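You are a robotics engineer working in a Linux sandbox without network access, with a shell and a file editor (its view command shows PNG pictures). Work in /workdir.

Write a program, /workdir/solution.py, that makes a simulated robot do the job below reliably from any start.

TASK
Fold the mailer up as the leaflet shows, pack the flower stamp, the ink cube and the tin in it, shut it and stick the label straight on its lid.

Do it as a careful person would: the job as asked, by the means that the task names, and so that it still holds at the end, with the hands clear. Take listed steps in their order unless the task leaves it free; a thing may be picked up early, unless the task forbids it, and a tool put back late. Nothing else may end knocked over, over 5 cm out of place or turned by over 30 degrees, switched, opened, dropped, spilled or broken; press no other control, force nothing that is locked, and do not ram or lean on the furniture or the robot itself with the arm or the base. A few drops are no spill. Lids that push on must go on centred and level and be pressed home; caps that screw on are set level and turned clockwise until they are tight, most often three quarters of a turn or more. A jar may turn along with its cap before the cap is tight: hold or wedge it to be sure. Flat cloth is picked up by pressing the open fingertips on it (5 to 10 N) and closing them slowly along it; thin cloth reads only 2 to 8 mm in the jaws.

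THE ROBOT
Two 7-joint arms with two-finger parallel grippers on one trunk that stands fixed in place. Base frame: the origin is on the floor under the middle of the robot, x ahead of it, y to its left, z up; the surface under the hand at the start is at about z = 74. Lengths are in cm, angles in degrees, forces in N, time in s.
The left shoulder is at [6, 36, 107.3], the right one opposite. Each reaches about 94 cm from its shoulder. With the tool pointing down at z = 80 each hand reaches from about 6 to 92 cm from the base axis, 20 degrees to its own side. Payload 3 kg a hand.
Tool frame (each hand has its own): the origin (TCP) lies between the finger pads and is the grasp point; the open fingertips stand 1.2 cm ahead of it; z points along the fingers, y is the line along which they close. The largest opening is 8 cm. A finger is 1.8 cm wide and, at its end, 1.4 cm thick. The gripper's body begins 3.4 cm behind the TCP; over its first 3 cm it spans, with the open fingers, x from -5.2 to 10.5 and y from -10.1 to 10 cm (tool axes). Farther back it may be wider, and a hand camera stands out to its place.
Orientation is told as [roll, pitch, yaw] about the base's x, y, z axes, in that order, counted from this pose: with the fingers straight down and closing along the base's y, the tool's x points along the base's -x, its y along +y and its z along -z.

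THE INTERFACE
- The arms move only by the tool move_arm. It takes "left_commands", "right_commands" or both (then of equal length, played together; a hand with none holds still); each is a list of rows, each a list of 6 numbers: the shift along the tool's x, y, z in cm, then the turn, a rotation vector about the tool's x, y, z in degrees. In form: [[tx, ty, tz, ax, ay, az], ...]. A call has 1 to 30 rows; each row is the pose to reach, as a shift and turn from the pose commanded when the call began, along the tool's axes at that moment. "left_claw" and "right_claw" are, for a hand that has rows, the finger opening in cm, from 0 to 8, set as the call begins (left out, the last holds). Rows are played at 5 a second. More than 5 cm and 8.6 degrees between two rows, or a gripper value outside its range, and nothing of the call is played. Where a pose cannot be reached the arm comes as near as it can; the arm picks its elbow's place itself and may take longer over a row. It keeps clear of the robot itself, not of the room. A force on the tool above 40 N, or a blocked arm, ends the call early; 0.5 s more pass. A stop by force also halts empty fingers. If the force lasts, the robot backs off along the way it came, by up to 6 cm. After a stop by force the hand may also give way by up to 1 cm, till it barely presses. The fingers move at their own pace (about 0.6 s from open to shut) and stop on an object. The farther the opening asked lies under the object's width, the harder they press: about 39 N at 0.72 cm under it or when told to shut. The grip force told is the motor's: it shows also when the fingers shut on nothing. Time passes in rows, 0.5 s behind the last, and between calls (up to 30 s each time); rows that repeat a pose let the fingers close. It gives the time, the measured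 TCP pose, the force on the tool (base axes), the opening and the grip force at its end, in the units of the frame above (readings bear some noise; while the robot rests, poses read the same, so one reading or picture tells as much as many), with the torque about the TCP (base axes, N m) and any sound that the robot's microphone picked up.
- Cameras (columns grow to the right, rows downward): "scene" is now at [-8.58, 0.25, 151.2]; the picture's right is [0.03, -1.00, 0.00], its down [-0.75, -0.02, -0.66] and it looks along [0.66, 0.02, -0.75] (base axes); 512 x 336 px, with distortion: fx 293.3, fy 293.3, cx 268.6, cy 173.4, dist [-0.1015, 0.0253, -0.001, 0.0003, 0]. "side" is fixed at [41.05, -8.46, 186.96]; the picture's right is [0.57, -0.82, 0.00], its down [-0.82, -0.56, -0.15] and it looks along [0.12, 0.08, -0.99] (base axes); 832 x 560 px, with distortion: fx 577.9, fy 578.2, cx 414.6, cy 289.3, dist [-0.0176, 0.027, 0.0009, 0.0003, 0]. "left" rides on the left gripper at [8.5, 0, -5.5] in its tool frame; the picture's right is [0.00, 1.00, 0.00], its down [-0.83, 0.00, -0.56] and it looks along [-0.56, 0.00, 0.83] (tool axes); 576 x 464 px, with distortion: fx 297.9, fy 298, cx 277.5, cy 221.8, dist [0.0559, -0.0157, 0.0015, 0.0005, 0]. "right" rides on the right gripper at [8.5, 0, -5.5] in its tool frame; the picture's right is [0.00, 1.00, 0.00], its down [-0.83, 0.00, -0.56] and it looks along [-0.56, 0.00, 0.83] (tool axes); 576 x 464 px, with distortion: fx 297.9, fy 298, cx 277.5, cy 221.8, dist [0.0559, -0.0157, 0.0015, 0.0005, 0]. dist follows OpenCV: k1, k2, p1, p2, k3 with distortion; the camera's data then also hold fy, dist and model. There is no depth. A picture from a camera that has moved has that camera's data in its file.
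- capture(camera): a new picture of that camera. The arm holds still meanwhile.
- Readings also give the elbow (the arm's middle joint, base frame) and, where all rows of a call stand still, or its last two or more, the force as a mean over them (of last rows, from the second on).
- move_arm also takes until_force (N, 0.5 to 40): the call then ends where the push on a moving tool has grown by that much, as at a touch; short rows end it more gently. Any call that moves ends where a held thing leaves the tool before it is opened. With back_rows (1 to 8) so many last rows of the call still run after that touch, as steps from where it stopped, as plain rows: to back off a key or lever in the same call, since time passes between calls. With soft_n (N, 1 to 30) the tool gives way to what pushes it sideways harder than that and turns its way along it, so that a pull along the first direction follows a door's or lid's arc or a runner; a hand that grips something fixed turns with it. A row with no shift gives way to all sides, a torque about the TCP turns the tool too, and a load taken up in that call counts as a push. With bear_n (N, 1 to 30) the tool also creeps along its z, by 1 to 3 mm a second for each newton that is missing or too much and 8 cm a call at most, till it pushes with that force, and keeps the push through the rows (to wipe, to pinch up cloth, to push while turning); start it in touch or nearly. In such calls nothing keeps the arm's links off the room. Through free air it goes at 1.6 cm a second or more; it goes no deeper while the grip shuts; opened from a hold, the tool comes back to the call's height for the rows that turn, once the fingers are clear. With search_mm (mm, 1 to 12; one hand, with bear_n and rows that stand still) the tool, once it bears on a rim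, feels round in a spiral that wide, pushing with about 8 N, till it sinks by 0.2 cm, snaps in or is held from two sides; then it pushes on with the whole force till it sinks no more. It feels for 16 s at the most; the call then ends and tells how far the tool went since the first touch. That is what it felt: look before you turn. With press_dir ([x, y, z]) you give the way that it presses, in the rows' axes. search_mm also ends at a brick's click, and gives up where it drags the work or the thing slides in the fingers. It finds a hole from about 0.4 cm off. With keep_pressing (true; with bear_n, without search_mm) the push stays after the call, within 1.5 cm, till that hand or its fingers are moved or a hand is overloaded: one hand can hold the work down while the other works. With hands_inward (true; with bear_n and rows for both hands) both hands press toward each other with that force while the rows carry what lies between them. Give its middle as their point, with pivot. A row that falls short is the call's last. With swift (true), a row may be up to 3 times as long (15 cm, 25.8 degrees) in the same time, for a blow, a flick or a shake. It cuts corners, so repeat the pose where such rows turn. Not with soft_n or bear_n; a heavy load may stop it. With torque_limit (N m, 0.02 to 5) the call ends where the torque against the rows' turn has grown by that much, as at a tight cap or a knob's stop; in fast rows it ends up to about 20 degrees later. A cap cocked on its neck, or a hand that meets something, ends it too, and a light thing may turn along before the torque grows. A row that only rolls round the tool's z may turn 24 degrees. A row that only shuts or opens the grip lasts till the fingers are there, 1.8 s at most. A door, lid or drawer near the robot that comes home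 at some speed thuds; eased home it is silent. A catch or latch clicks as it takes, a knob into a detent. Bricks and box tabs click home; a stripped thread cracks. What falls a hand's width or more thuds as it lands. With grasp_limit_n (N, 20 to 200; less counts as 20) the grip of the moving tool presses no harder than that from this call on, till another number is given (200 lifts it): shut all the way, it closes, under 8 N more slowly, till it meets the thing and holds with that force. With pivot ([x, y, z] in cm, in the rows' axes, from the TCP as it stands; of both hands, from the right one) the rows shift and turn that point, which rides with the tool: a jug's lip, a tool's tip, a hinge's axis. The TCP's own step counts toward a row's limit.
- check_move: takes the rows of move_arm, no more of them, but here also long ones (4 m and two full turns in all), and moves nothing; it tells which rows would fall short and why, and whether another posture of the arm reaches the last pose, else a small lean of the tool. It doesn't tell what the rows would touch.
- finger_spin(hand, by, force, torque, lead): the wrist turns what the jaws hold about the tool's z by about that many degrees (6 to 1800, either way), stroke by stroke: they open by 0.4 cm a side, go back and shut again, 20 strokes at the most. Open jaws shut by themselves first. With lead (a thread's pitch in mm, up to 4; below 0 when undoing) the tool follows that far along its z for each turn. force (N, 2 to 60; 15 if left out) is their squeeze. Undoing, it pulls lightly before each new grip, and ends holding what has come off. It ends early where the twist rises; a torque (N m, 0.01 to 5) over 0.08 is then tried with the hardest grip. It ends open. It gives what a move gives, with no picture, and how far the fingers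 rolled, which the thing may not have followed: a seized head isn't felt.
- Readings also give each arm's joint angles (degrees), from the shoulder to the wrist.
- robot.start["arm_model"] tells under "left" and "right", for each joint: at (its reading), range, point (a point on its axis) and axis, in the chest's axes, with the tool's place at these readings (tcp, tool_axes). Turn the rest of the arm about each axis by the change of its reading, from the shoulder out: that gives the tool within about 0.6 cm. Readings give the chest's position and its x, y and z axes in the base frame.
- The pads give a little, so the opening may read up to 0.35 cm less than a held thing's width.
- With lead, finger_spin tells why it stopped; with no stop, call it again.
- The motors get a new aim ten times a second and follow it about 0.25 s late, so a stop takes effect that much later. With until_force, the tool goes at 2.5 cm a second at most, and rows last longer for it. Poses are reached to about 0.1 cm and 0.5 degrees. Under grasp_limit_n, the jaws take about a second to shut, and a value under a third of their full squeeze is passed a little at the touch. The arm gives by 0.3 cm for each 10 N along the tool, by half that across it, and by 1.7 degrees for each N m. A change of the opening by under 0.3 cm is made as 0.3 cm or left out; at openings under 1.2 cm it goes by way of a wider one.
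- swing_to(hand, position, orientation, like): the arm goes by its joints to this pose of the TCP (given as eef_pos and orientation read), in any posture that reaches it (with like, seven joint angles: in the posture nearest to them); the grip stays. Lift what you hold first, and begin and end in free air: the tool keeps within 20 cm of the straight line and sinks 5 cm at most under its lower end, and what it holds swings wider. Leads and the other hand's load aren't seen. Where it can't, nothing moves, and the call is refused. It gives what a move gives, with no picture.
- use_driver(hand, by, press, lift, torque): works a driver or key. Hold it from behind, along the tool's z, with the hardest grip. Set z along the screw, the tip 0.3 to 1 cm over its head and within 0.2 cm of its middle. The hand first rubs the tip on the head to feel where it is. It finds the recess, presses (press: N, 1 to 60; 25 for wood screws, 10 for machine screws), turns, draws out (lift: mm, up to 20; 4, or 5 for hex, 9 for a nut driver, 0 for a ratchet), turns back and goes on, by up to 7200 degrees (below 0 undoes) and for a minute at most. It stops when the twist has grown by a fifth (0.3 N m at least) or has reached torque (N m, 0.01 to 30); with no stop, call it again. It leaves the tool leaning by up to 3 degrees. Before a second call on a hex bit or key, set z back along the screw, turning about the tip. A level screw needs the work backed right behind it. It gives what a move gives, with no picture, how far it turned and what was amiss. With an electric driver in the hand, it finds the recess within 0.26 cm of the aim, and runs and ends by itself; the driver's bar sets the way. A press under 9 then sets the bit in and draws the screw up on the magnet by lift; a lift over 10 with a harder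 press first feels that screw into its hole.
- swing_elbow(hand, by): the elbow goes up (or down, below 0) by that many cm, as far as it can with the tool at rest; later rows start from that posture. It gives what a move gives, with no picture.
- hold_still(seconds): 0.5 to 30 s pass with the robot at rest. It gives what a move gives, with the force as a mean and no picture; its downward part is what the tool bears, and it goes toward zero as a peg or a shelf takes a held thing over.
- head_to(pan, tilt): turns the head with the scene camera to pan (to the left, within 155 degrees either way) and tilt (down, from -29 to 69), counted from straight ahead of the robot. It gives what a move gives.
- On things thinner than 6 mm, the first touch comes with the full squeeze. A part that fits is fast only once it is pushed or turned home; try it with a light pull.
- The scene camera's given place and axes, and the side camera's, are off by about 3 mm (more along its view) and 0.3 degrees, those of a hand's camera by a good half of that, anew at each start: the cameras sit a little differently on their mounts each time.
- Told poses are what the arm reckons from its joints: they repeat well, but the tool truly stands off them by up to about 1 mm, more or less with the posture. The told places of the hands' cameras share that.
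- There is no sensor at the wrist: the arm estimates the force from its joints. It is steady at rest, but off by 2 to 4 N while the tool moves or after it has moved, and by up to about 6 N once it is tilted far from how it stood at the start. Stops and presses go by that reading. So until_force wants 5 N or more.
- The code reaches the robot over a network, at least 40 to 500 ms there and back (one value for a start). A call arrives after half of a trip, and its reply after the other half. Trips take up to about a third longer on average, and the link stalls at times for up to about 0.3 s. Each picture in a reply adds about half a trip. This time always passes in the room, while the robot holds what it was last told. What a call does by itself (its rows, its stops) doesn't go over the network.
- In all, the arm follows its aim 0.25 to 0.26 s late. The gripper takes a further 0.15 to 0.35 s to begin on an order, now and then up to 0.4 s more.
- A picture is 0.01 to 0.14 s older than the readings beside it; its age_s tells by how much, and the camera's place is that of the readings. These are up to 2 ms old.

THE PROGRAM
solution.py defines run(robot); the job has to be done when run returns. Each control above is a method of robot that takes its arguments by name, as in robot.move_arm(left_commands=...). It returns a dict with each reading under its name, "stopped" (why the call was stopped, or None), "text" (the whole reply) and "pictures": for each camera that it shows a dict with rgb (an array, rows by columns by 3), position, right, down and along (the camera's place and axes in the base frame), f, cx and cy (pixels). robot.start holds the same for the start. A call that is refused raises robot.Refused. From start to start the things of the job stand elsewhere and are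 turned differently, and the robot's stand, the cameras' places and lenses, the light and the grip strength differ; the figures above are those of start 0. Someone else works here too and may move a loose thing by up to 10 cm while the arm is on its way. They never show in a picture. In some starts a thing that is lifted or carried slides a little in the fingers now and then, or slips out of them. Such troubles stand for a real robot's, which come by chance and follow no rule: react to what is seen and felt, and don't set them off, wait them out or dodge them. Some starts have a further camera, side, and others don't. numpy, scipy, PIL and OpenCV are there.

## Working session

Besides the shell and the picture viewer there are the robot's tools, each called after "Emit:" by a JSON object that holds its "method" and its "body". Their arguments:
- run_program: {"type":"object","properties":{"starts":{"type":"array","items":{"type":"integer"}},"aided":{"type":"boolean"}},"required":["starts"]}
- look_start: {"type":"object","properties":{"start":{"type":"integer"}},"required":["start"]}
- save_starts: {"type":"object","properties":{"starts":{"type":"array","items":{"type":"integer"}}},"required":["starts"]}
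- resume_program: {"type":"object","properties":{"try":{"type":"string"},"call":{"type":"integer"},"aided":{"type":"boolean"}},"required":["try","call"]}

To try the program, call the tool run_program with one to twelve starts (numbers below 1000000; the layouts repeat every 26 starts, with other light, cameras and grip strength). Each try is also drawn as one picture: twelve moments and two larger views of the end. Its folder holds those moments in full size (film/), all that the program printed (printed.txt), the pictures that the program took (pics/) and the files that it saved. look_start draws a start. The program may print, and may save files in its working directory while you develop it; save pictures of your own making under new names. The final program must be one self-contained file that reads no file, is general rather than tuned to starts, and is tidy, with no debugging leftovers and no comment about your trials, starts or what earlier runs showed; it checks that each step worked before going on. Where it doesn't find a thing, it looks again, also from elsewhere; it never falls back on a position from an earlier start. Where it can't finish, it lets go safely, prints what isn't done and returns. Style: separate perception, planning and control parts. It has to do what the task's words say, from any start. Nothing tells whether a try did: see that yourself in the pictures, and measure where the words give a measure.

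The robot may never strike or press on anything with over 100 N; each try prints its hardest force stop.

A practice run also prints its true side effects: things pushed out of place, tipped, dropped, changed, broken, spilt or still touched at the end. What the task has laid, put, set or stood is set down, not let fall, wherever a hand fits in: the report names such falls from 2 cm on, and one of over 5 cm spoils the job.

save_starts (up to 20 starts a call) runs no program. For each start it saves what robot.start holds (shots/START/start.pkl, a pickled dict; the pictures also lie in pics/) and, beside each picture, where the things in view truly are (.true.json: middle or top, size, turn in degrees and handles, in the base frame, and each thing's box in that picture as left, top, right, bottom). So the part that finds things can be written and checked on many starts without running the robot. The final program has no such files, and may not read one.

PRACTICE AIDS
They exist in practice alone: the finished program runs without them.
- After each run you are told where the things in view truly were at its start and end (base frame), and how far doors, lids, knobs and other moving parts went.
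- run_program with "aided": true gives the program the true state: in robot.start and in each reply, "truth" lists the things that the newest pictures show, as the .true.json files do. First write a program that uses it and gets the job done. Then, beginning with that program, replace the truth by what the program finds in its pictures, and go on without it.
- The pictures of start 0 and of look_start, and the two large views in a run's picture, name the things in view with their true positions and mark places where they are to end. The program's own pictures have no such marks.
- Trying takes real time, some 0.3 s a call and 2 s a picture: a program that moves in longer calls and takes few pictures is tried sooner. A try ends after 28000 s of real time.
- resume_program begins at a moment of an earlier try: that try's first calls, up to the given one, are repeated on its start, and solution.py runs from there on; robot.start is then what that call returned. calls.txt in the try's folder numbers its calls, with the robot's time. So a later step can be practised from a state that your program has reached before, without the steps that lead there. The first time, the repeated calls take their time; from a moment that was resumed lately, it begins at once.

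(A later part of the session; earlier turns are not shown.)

```bash
cd /workdir && grep -n "class Room" -A115 solution.py; sed -n 1775,1880p solution.py; ls runs/082_start7811/pics | grep png | tail -32 | tr '\n' ' '; tail -62 runs/082_start7811/calls.txt | tr '\n' ';'; python3 - <<'E'
import cv2,glob,numpy as np
fs=['010','024','025','051','064','086']
ims=[cv2.resize(cv2.imread(f'runs/082_start7822/pics/{f}_scene.png')[90:260,110:360],None,fx=2.4,fy=2.4,interpolation=cv2.INTER_CUBIC) for f in fs]
cv2.imwrite('tmp/f7822.png',np.vstack([np.hstack(ims[:3]),np.hstack(ims[3:])]))
fs=sorted(glob.glob('runs/082_start7811/pics/*_scene.png'))[-9:]
ims=[]
for f in fs:
    im=cv2.resize(cv2.imread(f)[60:240,120:360],None,fx=2.4,fy=2.4,interpolation=cv2.INTER_CUBIC); cv2.putText(im,f[-13:-4],(5,20),0,0.7,(0,0,255),2); ims.append(im)
cv2.imwrite('tmp/f7811.png',np.vstack([np.hstack(ims[i:i+3]) for i in (0,3,6)]))
E
```

```text
540:class Room:
541-    """What stands round the mailer."""
542-
543-    def __init__(self, edge, leaflet, board, label):
544-        self.edge, self.leaflet = edge, leaflet
545-        self.set_board(board)
546-        self.feeder = footprint(label @ Pose((0, FEEDER_BEHIND - 1, 0)), np.add(FEEDER_SIZE, (0, 2)))
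547-
548-    def set_board(self, board):
549-        self.board, self.items = footprint(board, BOARD_SIZE), footprint(board, (0, 17))
550-
551-    def make_room(self, box):
552-        """The shift of the board, if one is needed, that frees the blank at `box` and leaves most room for the work."""
553-        def cramped(shift):
554-            board = self.board + shift[:2]
555-            overlap = intrusion(BLANK_ZONES, (*box.p[:2], box.yaw), board, margin=0.3)
556-            return 20 * overlap + self.rated_places(board)[0][1] + 1.5 * shift.any() + max(self.edge - board[:, 0].min(), 0)
557-
558-        return min([np.zeros(3)] + [turn(Z, a) @ Y * BOARD_SHIFT for a in range(-60, 61, 20)], key=cramped)
559-
560-    def crowding(self, box):
561-        return sum(intrusion(BLANK_ZONES, (*box.p[:2], box.yaw), points, 1) ** 2 for points in (self.board, self.feeder))
562-
563-    def places(self):
564-        return [place for place, _ in self.rated_places(self.board)]
565-
566-    def rated_places(self, board):
567-        """The two places that leave the hands most room within their reach, each with how cramped it is."""
568-        grids = np.meshgrid(np.arange(38, 54, 0.5), np.arange(-20, 20, 0.5), (0, -6, -12))
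569-        x, y, skew = (grid.ravel() for grid in grids)
570-        stands = np.column_stack([x, y, WORK_YAW + skew])
571-
572-        def over(excess):
573-            return np.maximum(excess, 0) ** 2
574-
575-        first = (intrusion(FIRST_LOW_ZONES, stands, board) ** 2 + intrusion(FIRST_HIGH_ZONES, stands, self.feeder) ** 2
576-                 + 3 * over(41.5 + 0.6 * np.maximum(abs(y) - 8, 0) - x) + 3 * over(x - 49.5 + 0.6 * np.maximum(abs(y + 4) - 7, 0))
577-                 + 2 * over(self.edge + 7 - x) + over(x + 33 - self.leaflet)
578-                 + 0.02 * (x - 46) ** 2 + 0.01 * (y + 3) ** 2 + 0.25 * abs(skew))
579-        second = (intrusion(SECOND_LOW_ZONES, stands, board) ** 2 + intrusion(SECOND_HIGH_ZONES, stands, self.feeder) ** 2
580-                  + 1.5 * over(34 - np.hypot(x - 11.5, abs(y) - 15)) + 3 * over(40 - x) + 3 * over(x - 50)
581-                  + 2 * over(abs(y - 4) - 12.5) + 2 * over(self.edge + 7.5 - x)
582-                  + 0.03 * (x - 47) ** 2 + 0.01 * (y - 1) ** 2 + 0.4 * abs(skew))
583-        return [(on_table(stands[cost.argmin()]), cost.min()) for cost in (first, second)]
584-
585-    def crowds_hand(self, box, thing):
586-        """Whether a hand that picks this thing up would touch the box, which could be slid away from it."""
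587-        point = thing.p[None, :2]
588-        cramped = intrusion(PICKING_ZONES, (*box.p[:2], box.yaw), point, margin=0) > 0.5
589-        return cramped and not self.packing_place(box, point).near(box, 1.5, 4)
590-
591-    def packing_place(self, box, things):
592-        """The place near `box` that leaves the hand room to pick things up at these points."""
593-        stands = np.array([(box.p[0] + dx, box.p[1] + dy, box.yaw) for dx in range(-4, 5) for dy in range(-14, 1)])
594-        x, y = stands[:, :2].T
595-        cost = (intrusion(PICKING_ZONES, stands, things, 1) ** 2 + 3 * intrusion(PACKING_ZONES, stands, self.feeder) ** 2
596-                + 3 * np.maximum(max(self.edge + 7, 44) - x, 0) ** 2 + 0.005 * ((x - box.p[0]) ** 2 + (y - box.p[1]) ** 2))
597-        return on_table(stands[cost.argmin()])
598-
599-    def way(self, start, goal):
600-        """Poses by which the blank is drawn from start to goal without sweeping anything along."""
601-        a, b = vec(*start.p[:2], wrapped(start.yaw, goal.yaw)), vec(*goal.p[:2], goal.yaw)
602-        shifts = np.arange(-12, 12.1, 2)
603-        stops = np.array([(a + b) / 2 + (dx, dy, share * (b - a)[2])
604-                          for dx in shifts for dy in shifts for share in (-0.5, -0.25, 0, 0.25, 0.5)])[:, None]
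605-        shares = np.linspace(0.125, 1, 8)[:, None]
606-        ways = np.concatenate([a + (stops - a) * shares, stops + (b - stops) * shares], axis=1)
607-        leaflet = np.column_stack([np.full(21, self.leaflet), np.linspace(-30, 30, 21)])
608-        cost = sum(intrusion(BLANK_ZONES, ways, points) ** 2 for points in (self.board, self.feeder, leaflet)).sum(axis=1)
609-        cost += (np.maximum(max(self.edge + 7, 40) - ways[..., 0], 0) ** 2).sum(axis=1)
610-        cost += 0.01 * (((stops[:, 0] - (a + b) / 2) * (1, 1, 0.2)) ** 2).sum(axis=1)
611-        return [on_table(stand) for stand in ways[cost.argmin()]]
612-
613-
614-# ---------------------------------------------------------------------------
615-# Planning: the arms' postures
616-# ---------------------------------------------------------------------------
617-
618-class Limb:
619-    """One arm's joints, as the robot tells them at the start."""
620-
621-    def __init__(self, start, hand):
622-        self.hand, self.model = hand, start['arm_model'][hand]
623-        self.chest = Pose(start['chest position'], np.transpose(start['chest axes']))
624-        self.low, self.high = np.transpose(self.model['range'])
625-
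626-    def forward(self, joints):
627-        """The tool's pose, the elbow's height, and its spread: by how much it is swung outward from its highest place."""
628-        model, link, points = self.model, self.chest, []
629-        for point, axis, angle in zip(np.array(model['point']), model['axis'], np.subtract(joints, model['at'])):
630-            points.append(link @ point)
631-            link = link @ Pose().turned(point, axis, angle)
632-        elbow, along = points[3] - points[0], unit(points[4] - points[0])
633-        across = unit(np.cross(Z, along))
634-        spread = OUTWARD[self.hand] * heading((elbow @ np.cross(along, across), elbow @ across))
635-        return link @ Pose(model['tcp'], np.transpose(model['tool_axes'])), points[3][2], spread
636-
637-    def solve(self, pose, like, wishes):
638-        """The joint angles, searched from `like`, that reach a pose and make wishes(joints, spread) small, and their misfit."""
639-        def misfit(change):
640-            reached, _, spread = self.forward(like + change)
641-            return [*reached.p - pose.p, *30 * (reached.R - pose.R).ravel(), *wishes(like + change, spread)]
642-
643-        like = np.clip(like, self.low + 2, self.high - 2)
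644-        fit = least_squares(misfit, np.zeros(7), bounds=(self.low + 1 - like, self.high - 1 - like), max_nfev=30)
645-        return like + fit.x, np.linalg.norm(fit.fun)
646-
647-    def posture(self, pose, spread):
648-        """The joint angles that reach a pose with the fingers about down, at that spread and with the wrist unwound."""
649-        sign = OUTWARD[self.hand]
650-        toward = -sign * heading(pose.p[:2] - SHOULDER[self.hand])
651-        roll = toward + sign * lean_and_yaw(pose.R, self.hand)[1] + spread / 2
652-        twist = 85 * np.sign(spread)
653-        plain = (toward - twist, abs(spread), twist, 140, -spread, 50, roll)
654-        return self.solve(pose, plain, lambda _, its_spread: [0.1 * (its_spread - spread)])[0]
655-
            self.go('left', beside_box(12))
        return slipped

    def pack_item(self, name):
        """Returns whether the thing could be packed. A neighbour may be in a finger's way, so a second grip is tried."""
        slipped, misses = None, 0
        for _ in range(6):
            item = self.locate(name, self.board.p if slipped is None else slipped)
            if item is None:
                if slipped is not None and over_base(self.box.inverse() @ slipped):
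                    return True     # it slipped over the box and lies nowhere outside it
                raise Trouble(f'the {name} was not found')
            if self.room.crowds_hand(self.box, item):
                self.go('left', self.aside('left').shifted(10 * Z))
                self.move_box('right', self.room.packing_place(self.box, item.p[None, :2]))
            if self.take(name, item, crosswise=misses % 2):
                slipped = self.set_in(name)
                if slipped is None:
                    return True
            elif (misses := misses + 1) > 2:
                break
        return False

    # --- The lid

    def sweep_wing(self, hand):
        """Sweeps a wing of the upright lid inward from the side, far enough to spring back square."""
        s, start, end = SIDE[hand], wing_push(hand, -25), wing_push(hand, 85)
        self.hold_wall(OTHER[hand])
        self.from_aside(hand, start.shifted(vec(s * 5, -2, 8)), start.shifted(s * 4 * X), start, spread=0, claw=0)
        self.go(hand, *[wing_push(hand, a) for a in steps(-25, 155, 6)], step=1.5)
        self.arms.wait(CREASE_TIME)
        self.go(hand, *[wing_push(hand, a) for a in steps(155, 85, 14)], end.shifted(s * 3 * X), step=1.5)
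        self.go_aside(hand, end.shifted(vec(s * 6, -2, 7)))
        self.leave_wall(OTHER[hand])

    def fold_wing(self, hand):
        wing, least = f'{hand} wing', iter((90, 90, 70))        # short of square, a wing may come down on the side wall

        def folded():
            self.look_round({wing: 98, 'lid': 0}, {wing: 65, 'lid': 0}, {wing: 25, 'lid': 0})
            return self.angles[wing] > next(least)

        self.persist(f"the lid's {wing} is not folded in", lambda: self.sweep_wing(hand), folded)

    def open_lid(self):
        """Stands a half shut lid up again, so that its tuck flap can be folded anew."""
        start, *way = opening_way('left', self.angles['lid'], self.angles['tuck'])
        self.hold_wall('right')
        self.from_aside('left', start.shifted(vec(-10, 5, 12)), start.shifted(5 * Z), start, claw=0)
        self.go('left', *way, step=1.2)
        self.arms.wait(CREASE_TIME)
        self.go('left', *way[-2:-7:-1], way[-7].shifted(vec(0, -1, 4.5)), step=2)
        self.look_round(*[{'lid': a, 'tuck': b} for a, b in ((10, 45), (10, 5), (40, 45))])

    def fold_tuck(self):
        lid, tuck = self.angles['lid'], self.angles['tuck']
        if tuck < 20:
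            (start, *tilt), onto_edge = tilting_ways('left', tuck)
            self.from_aside('left', start.shifted(vec(-14, -3, 5)), start.shifted(5 * Z), start, claw=0)
            self.go('left', *tilt)
        else:
            onto_edge = [on_tuck('left', lid, tuck, 16)]
            start = onto_edge[0].backed(2)
            self.from_aside('left', start.shifted(vec(-14, 0, 3)), start.shifted(3 * Z), start, claw=0)
        self.go('left', *onto_edge, step=0.3, swing=2)
        self.go('left', *creasing_way('left', min(tuck, 85)), step=0.5, swing=3)

    def check_tuck(self):
        folded, *unfolded = [{'lid': lid, 'tuck': tuck} for lid, tuck in ((13, 96), (36, 2), (8, 2), (60, 40))]
        if likeliest(self.view('scene'), self.box, self.angles, [folded, *unfolded]) != folded:
            raise Trouble('the tuck flap has slipped off the fingertips')

    def lower_lid(self):
        """Lowers the lid by its folded tuck flap, till the flap is well inside the front wall."""
        folding, leading, passing = tucking_ways('left')
        self.check_tuck()
        self.go('left', *folding, step=0.6, swing=5)
        if np.linalg.norm(self.arms.force('left')) > 20:
            raise Trouble('something bars the lid')
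        for pose in leading:            # the flap follows the finger a little late
            self.go('left', pose, step=0.5)
        self.go('left', *passing[:2], step=0.3)
        if self.go('left', *passing[2:], step=0.3, until_force=14):
            raise Trouble('the tuck flap stands on the front wall')

    def hand_over_lid(self):
        """Moves the hand that held the side wall onto the lid, so that the other can let go of it."""
        held, tucking = self.here('right'), self.here('left')
        self.go('right', held.shifted(vec(0.6, 0, 1.1)), held.shifted(vec(1.8, 0, 2.2)), step=1)
        over = on_lid('right', 72)
        self.go('right', held.shifted(vec(1.8, 2, 6)), over.shifted(2.5 * Z), over, on_lid('right', 78), step=2)
        self.go_aside('left', *[tucking.shifted(v) for v in ((0, -0.5, 2), (-1, 0, 6), (-5, 7, 11))])

    def press_lid(self):
        self.go('right', *[on_lid('right', angle) for angle in steps(78, 86, 2)])
        self.arms.bear('right', 12, 10)
        self.arms.hold_down('right', 12)
        self.arms.wait(CREASE_TIME)
        self.let_go('right')

    def shut_lid(self):
        def attempt():
            lid, tuck = self.angles['lid'], self.angles.setdefault('tuck', 0)
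            if lid > 60 and tuck > 85:          # the flap is inside, but the lid has risen again
                way = [on_lid('right', angle) for angle in steps(50, 78, 5)]
301_scene.png 303_left.png 311_scene.png 313_left.png 316_left.png 318_left.png 322_scene.png 325_left.png 327_left.png 331_left.png 333_left.png 337_scene.png 346_left.png 348_left.png 352_scene.png 361_left.png 363_left.png 367_scene.png 376_scene.png 383_scene.png 401_scene.png 402_left.png 403_right.png 424_scene.png 425_left.png 426_right.png 441_scene.png 442_left.png 443_right.png 457_scene.png 458_left.png 459_right.png 355 894.7 s move_arm;356 898.1 s move_arm;357 899.3 s move_arm;358 901.7 s move_arm;359 905.1 s move_arm;360 905.6 s capture;361 906.3 s capture;362 907.0 s capture;363 913.5 s move_arm;364 915.1 s move_arm;365 920.6 s swing_to;366 923.4 s move_arm;367 928.1 s move_arm;368 930.0 s move_arm;369 933.6 s move_arm;370 935.3 s move_arm;371 940.1 s swing_to;372 943.8 s move_arm;373 950.6 s move_arm;374 952.4 s move_arm;375 954.0 s move_arm;376 961.0 s hold_still;377 963.4 s move_arm;378 966.9 s move_arm;379 968.1 s move_arm;380 970.5 s move_arm;381 974.2 s move_arm;382 974.7 s capture;383 975.5 s capture;384 976.2 s capture;385 982.9 s move_arm;386 985.4 s move_arm;387 990.6 s move_arm;388 992.4 s move_arm;389 996.0 s move_arm;390 999.7 s move_arm;391 1006.8 s move_arm;392 1013.8 s hold_still;393 1016.7 s move_arm;394 1020.1 s move_arm;395 1021.4 s move_arm;396 1023.8 s move_arm;397 1027.4 s move_arm;398 1027.9 s capture;399 1028.6 s capture;400 1029.4 s capture;401 1035.4 s move_arm;402 1037.9 s move_arm;403 1042.5 s move_arm;404 1044.2 s move_arm;405 1047.8 s move_arm;406 1051.6 s move_arm;407 1058.6 s move_arm;408 1065.6 s hold_still;409 1068.0 s move_arm;410 1071.4 s move_arm;411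 1072.6 s move_arm;412 1075.0 s move_arm;413 1078.5 s move_arm;414 1079.0 s capture;415 1079.7 s capture;416 1080.4 s capture;
```

View /workdir/tmp/f7822.png

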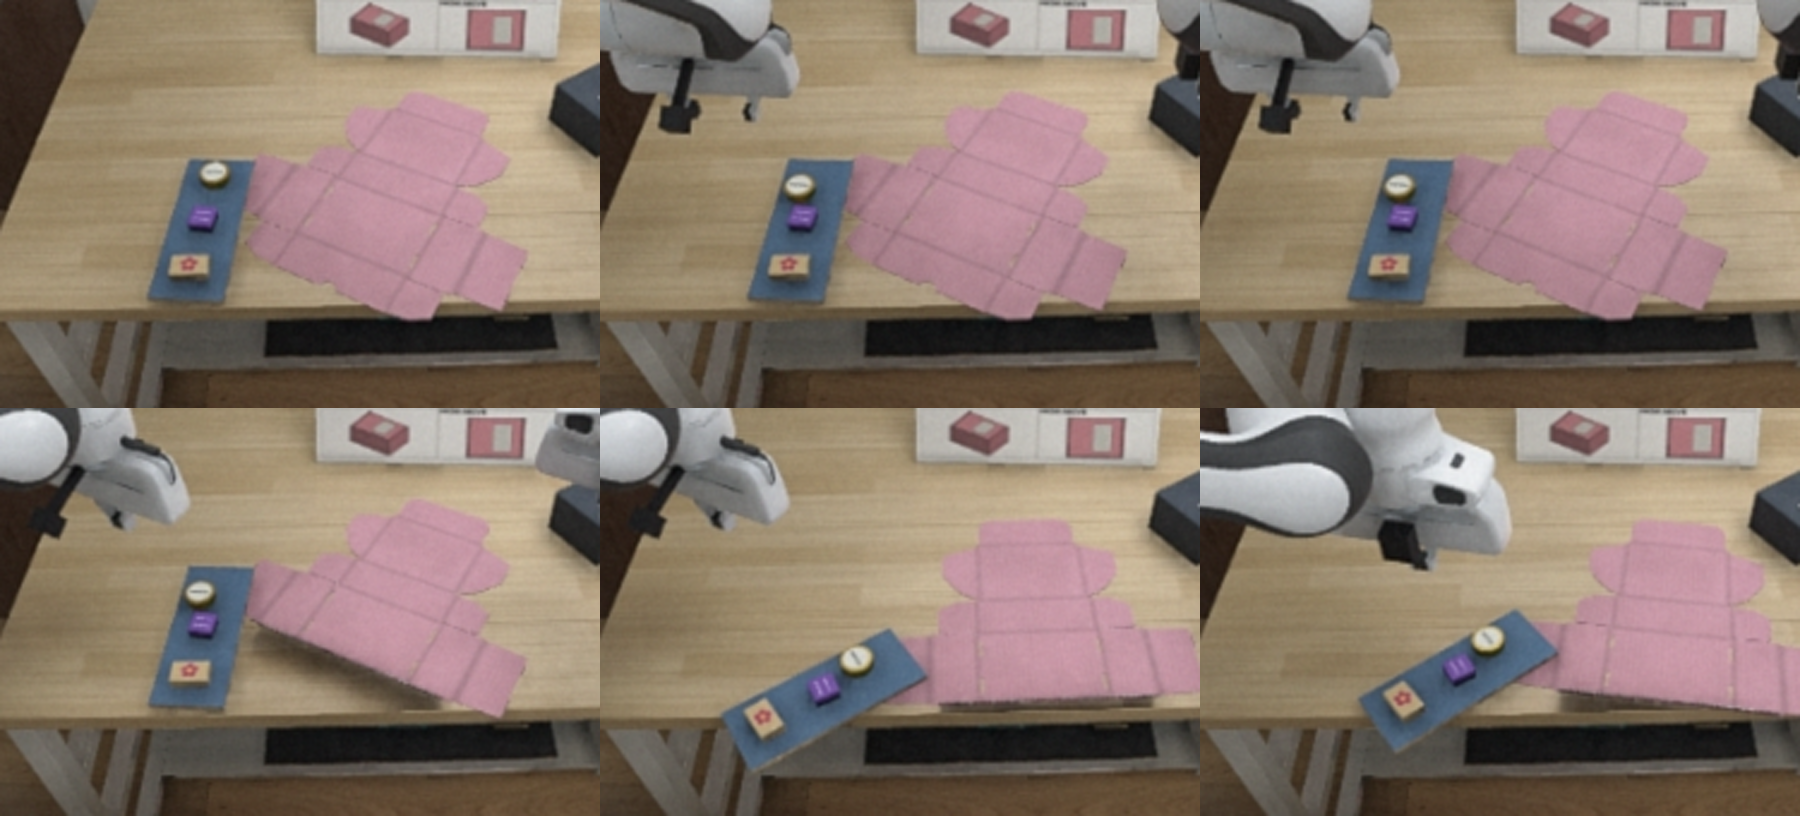

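View /workdir/tmp/f7811.png

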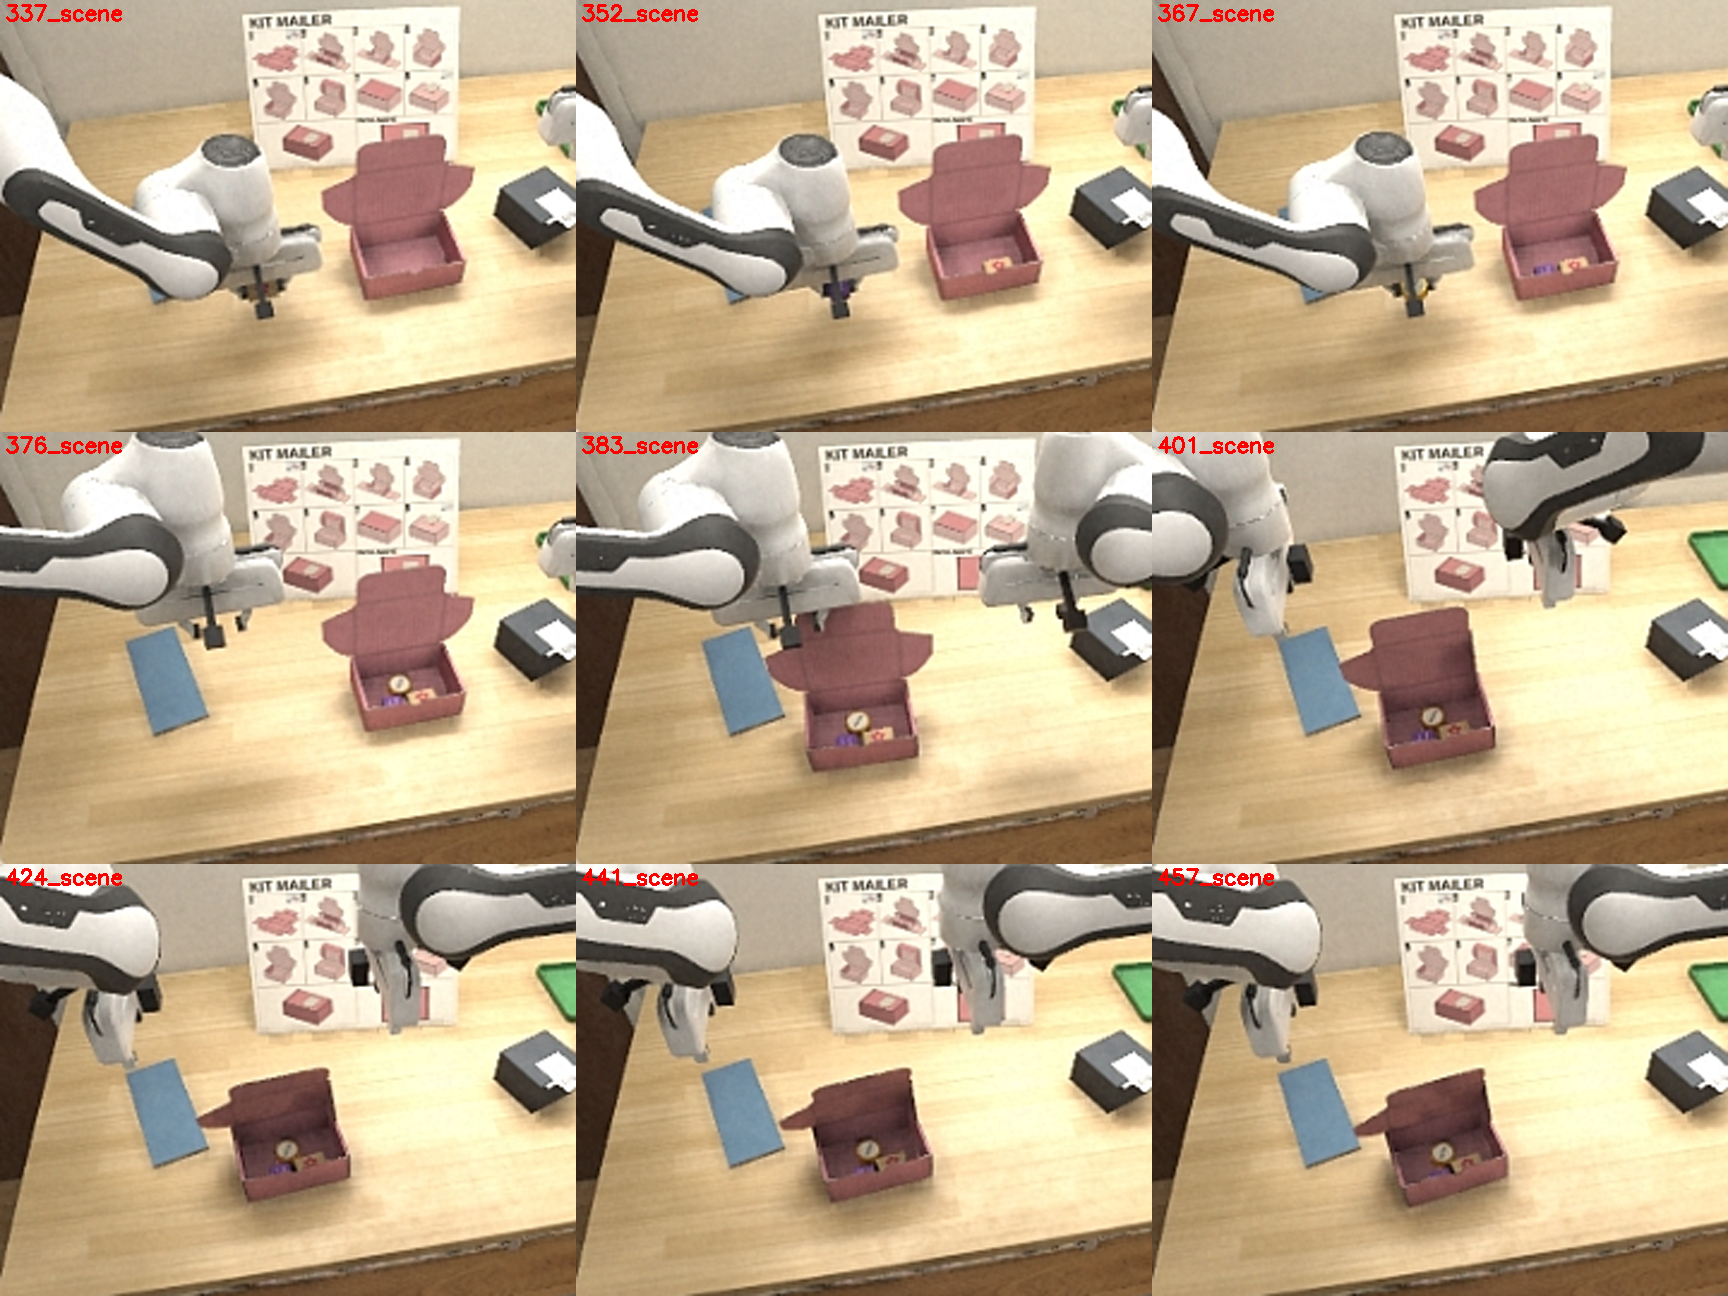

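```bash
cd /workdir; grep -n "^def board_hold" -A10 solution.py; grep -n "^def wing_push" -A14 solution.py; grep -n "^def opening_way" -A16 solution.py; grep -n "^def behind_wing" -A10 solution.py;  grep -n "^def panel_poses\|^def panels\|^def panel_frames\|^def hinge" -A32 solution.py | head -70; grep -n "^def track_mailer" -A22 solution.py; grep -n "^BOARD\|^WING\|^LID\|^HEIGHT\|^CARD\|^WIDTH" solution.py; sed -n 1880,1905p solution.py; grep -n "def touch_down" -A14 solution.py; grep -n "def bear" -A8 solution.py; cat dev/wings.py | head -40; cat dev/mocklid.sh; grep -n "    def go(self" -A16 solution.py
```

```text
704:def board_hold(board):
705-    """Fingertips between the things on the board."""
706-    spot = max(board @ [(0, y, 1) for y in (-4.2, 4.2)], key=lambda spot: np.linalg.norm(spot[:2] - SHOULDER['left']))
707-    return tool(spot, max((sign * board.R[:, 1] for sign in (1, -1)), key=lambda v: v @ vec(-0.5, 1, 0)), at=(0, 0, TIP))
708-
709-
710-def edge_ways(on_edge, length, beyond, floor, last):
711-    """Three ways for a fingertip that presses on a flat panel's edge: up with that edge, round behind the
712-    panel when it has sprung back, and over till the panel is folded by `last`."""
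713-    def on_arc(angle, radius, under=0.0):
714-        a = np.radians(angle)
900:def wing_push(hand, angle):
901-    """A finger behind a wing of the upright lid, which gives way a little."""
902-    s, a = SIDE[hand], np.radians(angle)
903-    give = np.interp(angle, [0, 20, 50, 90, 120, 150], [0, 0.8, 0.6, 0, -0.4, -1.0])
904-    radius = np.interp(angle, [0, 60, 90, 120], [4.3, 4.3, 4.6, 4.3])
905-    point = vec(s * (WING_X + radius * np.cos(a)), DEPTH - radius * np.sin(a) - give, HEIGHT + 5.5)
906-    return tool(point, -Y, (s * 75, 0), at=(FINGER * np.interp(angle, [70, 110], [1, -1]), -s * THICK, TIP))
907-
908-
909-def on_tuck(hand, lid, tuck, lean, along=TUCK, across=-0.05):
910-    """Shut jaws on the tuck flap, `along` from its crease. The fingertips touch it `across` behind their middle."""
911-    s = SIDE[hand]
912-    point = on_panel({'back': 90, 'lid': lid, 'tuck': tuck}, 'tuck', s * 3.3, 23.51 + along, -CARD / 2)
913-    return tool(point, s * X, (0, -lean), at=(0, -s * across, TIP))
914-
927:def opening_way(hand, lid, tuck):
928-    """The side of a finger against the tuck flap's edge. It raises a half shut lid so far that it springs back to upright."""
929-    def against_edge(angle):
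930-        lean, depth = np.interp(angle, [-30, 30, 55], [5, 16, 12]), np.interp(angle, [-30, 60], [2.0, 2.8])
931-        return on_tuck(hand, angle, tuck, lean, TUCK, THICK).backed(-depth).shifted(-2 * SIDE[hand] * X)
932-
933-    return [righted(against_edge(lid).shifted(-1.2 * Y), 0.6), *map(against_edge, steps(lid, -32, 7))]
934-
935-
936-def tucking_ways(hand):
937-    """Three ways that lower the lid. On the first the fingertips fold the flap further, on the second they lead it inside
938-    the front wall. On the last they pass down outside that wall, while the gripper's body bears on the lid."""
939-    def poses(*folds):
940-        return [on_tuck(hand, *fold, THICK).shifted(0.25 * Y) for fold in folds]
941-
942-    s = SIDE[hand]
943-    return (poses((15, 108, 10, 3.9), (20, 112, -5, 3.8), (30, 113, -20, 3.7), (38, 113, -13, 3.6), (46, 114, -7, 3.4)),
807:def behind_wing(hand, angle):
808-    """A finger behind the lid's flat wing, with the back wall at that angle."""
809-    s = SIDE[hand]
810-    point = on_panel({'back': angle}, f'{hand} wing', s * 11.8, 19.5, -CARD / 2)
811-    return tool(point, s * X, (s * 35, 0), at=(0, -s * 4.0, TIP))
812-
813-
814-def before_front(hand, gap, height=4.2):
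815-    s = SIDE[hand]
816-    return tool((s * 7.0, -DEPTH - gap, height), -Y, at=(-FINGER, -s * EAR_OPENING / 2, TIP))
817-
199:def panel_poses(angles):
200-    poses = {'base': Pose()}
201-    for name, (parent, point, axis, _) in PANELS.items():
202-        if parent:
203-            poses[name] = poses[parent] @ Pose().turned(vec(*point, CARD / 2), vec(*axis, 0), angles.get(name, 0.0))
204-    return poses
205-
206-
207-def panel_outlines(angles):
208-    return {name: pose @ [(x, y, CARD / 2) for x, y in PANELS[name][3]] for name, pose in panel_poses(angles).items()}
209-
210-
211-def on_panel(angles, name, x, y, inside=0.0):
212-    """Where a point of the flat blank, `inside` over a panel's middle plane, is with these folds."""
213-    return panel_poses(angles)[name] @ vec(x, y, CARD / 2 + inside)
214-
215-
216-# ---------------------------------------------------------------------------
217-# Perception
218-# ---------------------------------------------------------------------------
219-
220-TABLE = 74.0
221-BOARD_TOP = TABLE + 0.9
222-LABEL_HEIGHT = TABLE + 7.5
223-BOARD_SIZE, FEEDER_SIZE, LABEL_SIZE, STAMP_SIZE = (10.0, 25.0), (12.0, 11.8), (5.6, 8.0), (5.0, 3.2)
224-FEEDER_BEHIND = 4.25        # from the label's middle to the feeder's
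225-Item = namedtuple('Item', 'width height period place')      # period: degrees between two grips that are alike
226-ITEMS = {'flower stamp': Item(5.0, 1.8, 180, (2.2, -3.05)),
227-         'ink cube': Item(3.4, 1.8, 90, (-3.1, -3.05)),
228-         'tin': Item(4.4, 1.7, 10, (-0.8, 1.35))}
229-Fit = namedtuple('Fit', 'box angles mismatch')
230-GOOD_FIT, POOR_FIT = 0.15, 0.25
231-PINK, BLUE, GREY, GOLD = vec(17, 30), vec(-35, 42), vec(-12, 23), vec(5, -60)       # hues against the table's wood
475:def track_mailer(views, box, angles, free, guesses):
476-    """The best fit from any of the guesses at the folds, the first being the likeliest.
477-    It searches round `box` if none is good."""
478-    fits = [fit_mailer(views, box, {**angles, **guess}, free) for guess in guesses]
479-    if min(fit.mismatch for fit in fits) > GOOD_FIT:
480-        fits += [fit_mailer(views, search_mailer(views[0], box, fit.angles), fit.angles, free) for fit in fits]
481-    return min(fits, key=lambda fit: fit.mismatch + 0.004 * (fit is not fits[0]))
482-
483-
484-def likeliest(view, box, angles, guesses):
485-    """Which of the guesses at the folds a view shows, if the mailer is at `box`."""
486-    sight = Outline(view, box)
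487-    misfits = [np.sum(sight.misfit(mailer_outlines(box, {**angles, **guess}), 0.5) ** 2) for guess in guesses]
488-    return guesses[np.argmin(misfits)]
489-
490-
491-def fit_camera(view, box):
492-    """The correction of a camera's pose that makes it see the flat blank at `box`."""
493-    sight, outlines = Outline(view, box), mailer_outlines(box, {})
494-
495-    def correction(values):
496-        return Pose(values[:3], Rotation.from_rotvec(values[3:], degrees=True).as_matrix())
497-
152:CARD = 0.15                 # thickness
154:WIDTH = 8.58                # from the middle to the side creases
155:HEIGHT = 6.2
221:BOARD_TOP = TABLE + 0.9
223:BOARD_SIZE, FEEDER_SIZE, LABEL_SIZE, STAMP_SIZE = (10.0, 25.0), (12.0, 11.8), (5.6, 8.0), (5.0, 3.2)
508:BOARD_SHIFT = 3.8           # little enough to leave the board in its place
676:LID_TOP = HEIGHT + 0.2
                way = [on_lid('right', angle) for angle in steps(50, 78, 5)]
                self.from_aside('right', on_lid('right', 55).shifted(vec(6, 0, 6)), *way, claw=0)
            else:
                if lid > 22:
                    self.open_lid()
                self.hold_wall('right')
                self.fold_tuck()
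                self.lower_lid()
                self.hand_over_lid()
            self.press_lid()

        def shut():
            self.angles['back'] = 90
            self.look_round(*[{'lid': a, 'tuck': b} for a, b in ((90, 90), (68, 105), (50, 52), (10, 3))])
            return self.angles['lid'] > 80

        self.persist('the lid does not stay shut', attempt, shut, tries=4)

    # --- The label

    def see_label(self):
        """Looks at the label on its feeder from close by."""
        for height, slant in ((14, 15), (22, 25), (18, 5)):
            self.arms.go('right', looking(self.label.p, vec(-0.5, -1, 0), height, slant))
            self.arms.set_elbow('right', 0)
            label = find_label(self.view('right'), self.label)
1149:    def touch_down(self, hand, depth=1.4):
1150-        """From a centimetre over a surface, lowers the hand ever more slowly. Returns whether it touched."""
1151-        over, drops = self.aim[hand], [0.3, 0.5, 0.65, *np.arange(0.75, depth, 0.04)]
1152-        for _ in range(3):
1153-            stop = self.go(hand, *[over.shifted(-drop * Z) for drop in drops], until_force=5)
1154-            if stop != 'knock':
1155-                return stop is not None
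1156-            self.go(hand, over)     # the hand has given way, so its height tells nothing
1157-        raise Trouble(f'the {hand} hand could not touch down gently')
1158-
1159-    def bear(self, hand, force, rows, **options):
1160-        """Pushes straight down with that force for so many rows."""
1161-        down = [float(v) for v in self.aim[hand].R.T @ -Z]
1162-        self.go(hand, *[self.aim[hand]] * rows, bear_n=force, press_dir=down, **options)
1163-
1159:    def bear(self, hand, force, rows, **options):
1160-        """Pushes straight down with that force for so many rows."""
1161-        down = [float(v) for v in self.aim[hand].R.T @ -Z]
1162-        self.go(hand, *[self.aim[hand]] * rows, bear_n=force, press_dir=down, **options)
1163-
1164-    def hold_down(self, hand, force):
1165-        self.aim[hand] = self.pose(hand)
1166-        self.bear(hand, force, 4, keep_pressing=True)
1167-        self.pressing[hand] = force
import sys,os,pickle,glob,re; os.chdir('/workdir/tmp')
from multiprocessing import Pool
import numpy as np
g={}; exec(open('/workdir/tmp/final.py').read(),g)
def cases():
    for d in sorted(glob.glob('/workdir/runs/0[5-7][0-9]_start*')):
        if not os.path.exists(d+'/log.txt'): continue
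        for l in open(d+'/log.txt'):
            m=re.match(r'\s+look (\d+) .* ([LR])w=(-?\d+)/(-?\d+)',l)
            if m and os.path.exists(f'{d}/v{int(m[1]):02d}_right.pkl') and (int(m[3])<93 or '/079_' in d): yield d,int(m[1]),m[2],int(m[3]),int(m[4])
def one(c):
    d,n,side,est,true=c
    P=[pickle.load(open(f'{d}/v{n-2+k:02d}_{cam}.pkl','rb')) for k,cam in enumerate(('scene','left','right'))]
    views=[g['View'](p['pic'],g['Pose'](*p['correction']) if k==0 else g['Pose']()) for k,p in enumerate(P)]
    box=g['Pose'](*P[0]['box']); ang=P[0]['angles']; wing={'L':'left','R':'right'}[side]+' wing'
    out=[]
    for gs in ((85,25),(98,65,25)):
        f=g['track_mailer'](views,box,ang,sorted([wing,'lid','back']),[{wing:a,'lid':0} for a in gs]); out.append(round(f.angles[wing]))
    return d[14:],side,true,est,out
for r in Pool(2).imap(one,list(cases())): print(r,flush=True)
#!/bin/bash
# lid steps only, in the mock
./build survey "!job.see_board(); job.box=job.room.places()[1]; job.angles.update(back=90,front=88,lid=0); job.go_both({h:[job.aside(h)] for h in OUTWARD})" "!job.look_round({})" "$@"
1093:    def go(self, hand, *poses, claw=None, **options):
1094-        return self.move({hand: list(poses)}, None if claw is None else {hand: claw}, **options)
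1095-
1096-    def shift(self, hand, v, **options):
1097-        return self.go(hand, self.aim[hand].shifted(v), **options)
1098-
1099-    def grip(self, hand, opening, **options):
1100-        self.go(hand, self.aim[hand], claw=opening, **options)
1101-
1102-    def swing(self, hand, pose, like):
1103-        """Goes to a pose in free air, in the posture nearest to these joint angles. Returns whether it could."""
1104-        angles = Rotation.from_matrix(pose.R @ TOOL_DOWN).as_euler('xyz', degrees=True)
1105-        try:
1106-            self.reading = self.robot.swing_to(hand=hand, position=pose.p.tolist(), orientation=angles.tolist(),
1107-                                               like=[float(angle) for angle in like])
1108-        except self.robot.Refused:
1109-            return False
--
1201:    def go(self, hand, *poses, **options):
1202-        return self.arms.go(hand, *[self.box @ pose for pose in poses], **options)
1203-
1204-    def go_both(self, ways, claws=None):
1205-        self.arms.move({hand: [self.box @ pose for pose in way] for hand, way in ways.items()}, claws)
1206-
1207-    def here(self, hand):
1208-        return self.box.inverse() @ self.arms.aim[hand]
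1209-
1210-    def aside(self, hand, like=None):
1211-        return waiting_pose(self.box, hand, like or self.here(hand))
1212-
1213-    def swing_aside(self, hand, like=None):
1214-        """Takes a hand aside by its joints or, if no way is found for that, by rows."""
1215-        arms, pose = self.arms, self.box @ self.aside(hand, like)
1216-        if not any(arms.swing(hand, pose, arms.limbs[hand].posture(pose, spread)) for spread in (SPREAD, 0, SPREAD / 2)):
1217-            self.go(hand, self.aside(hand))
```

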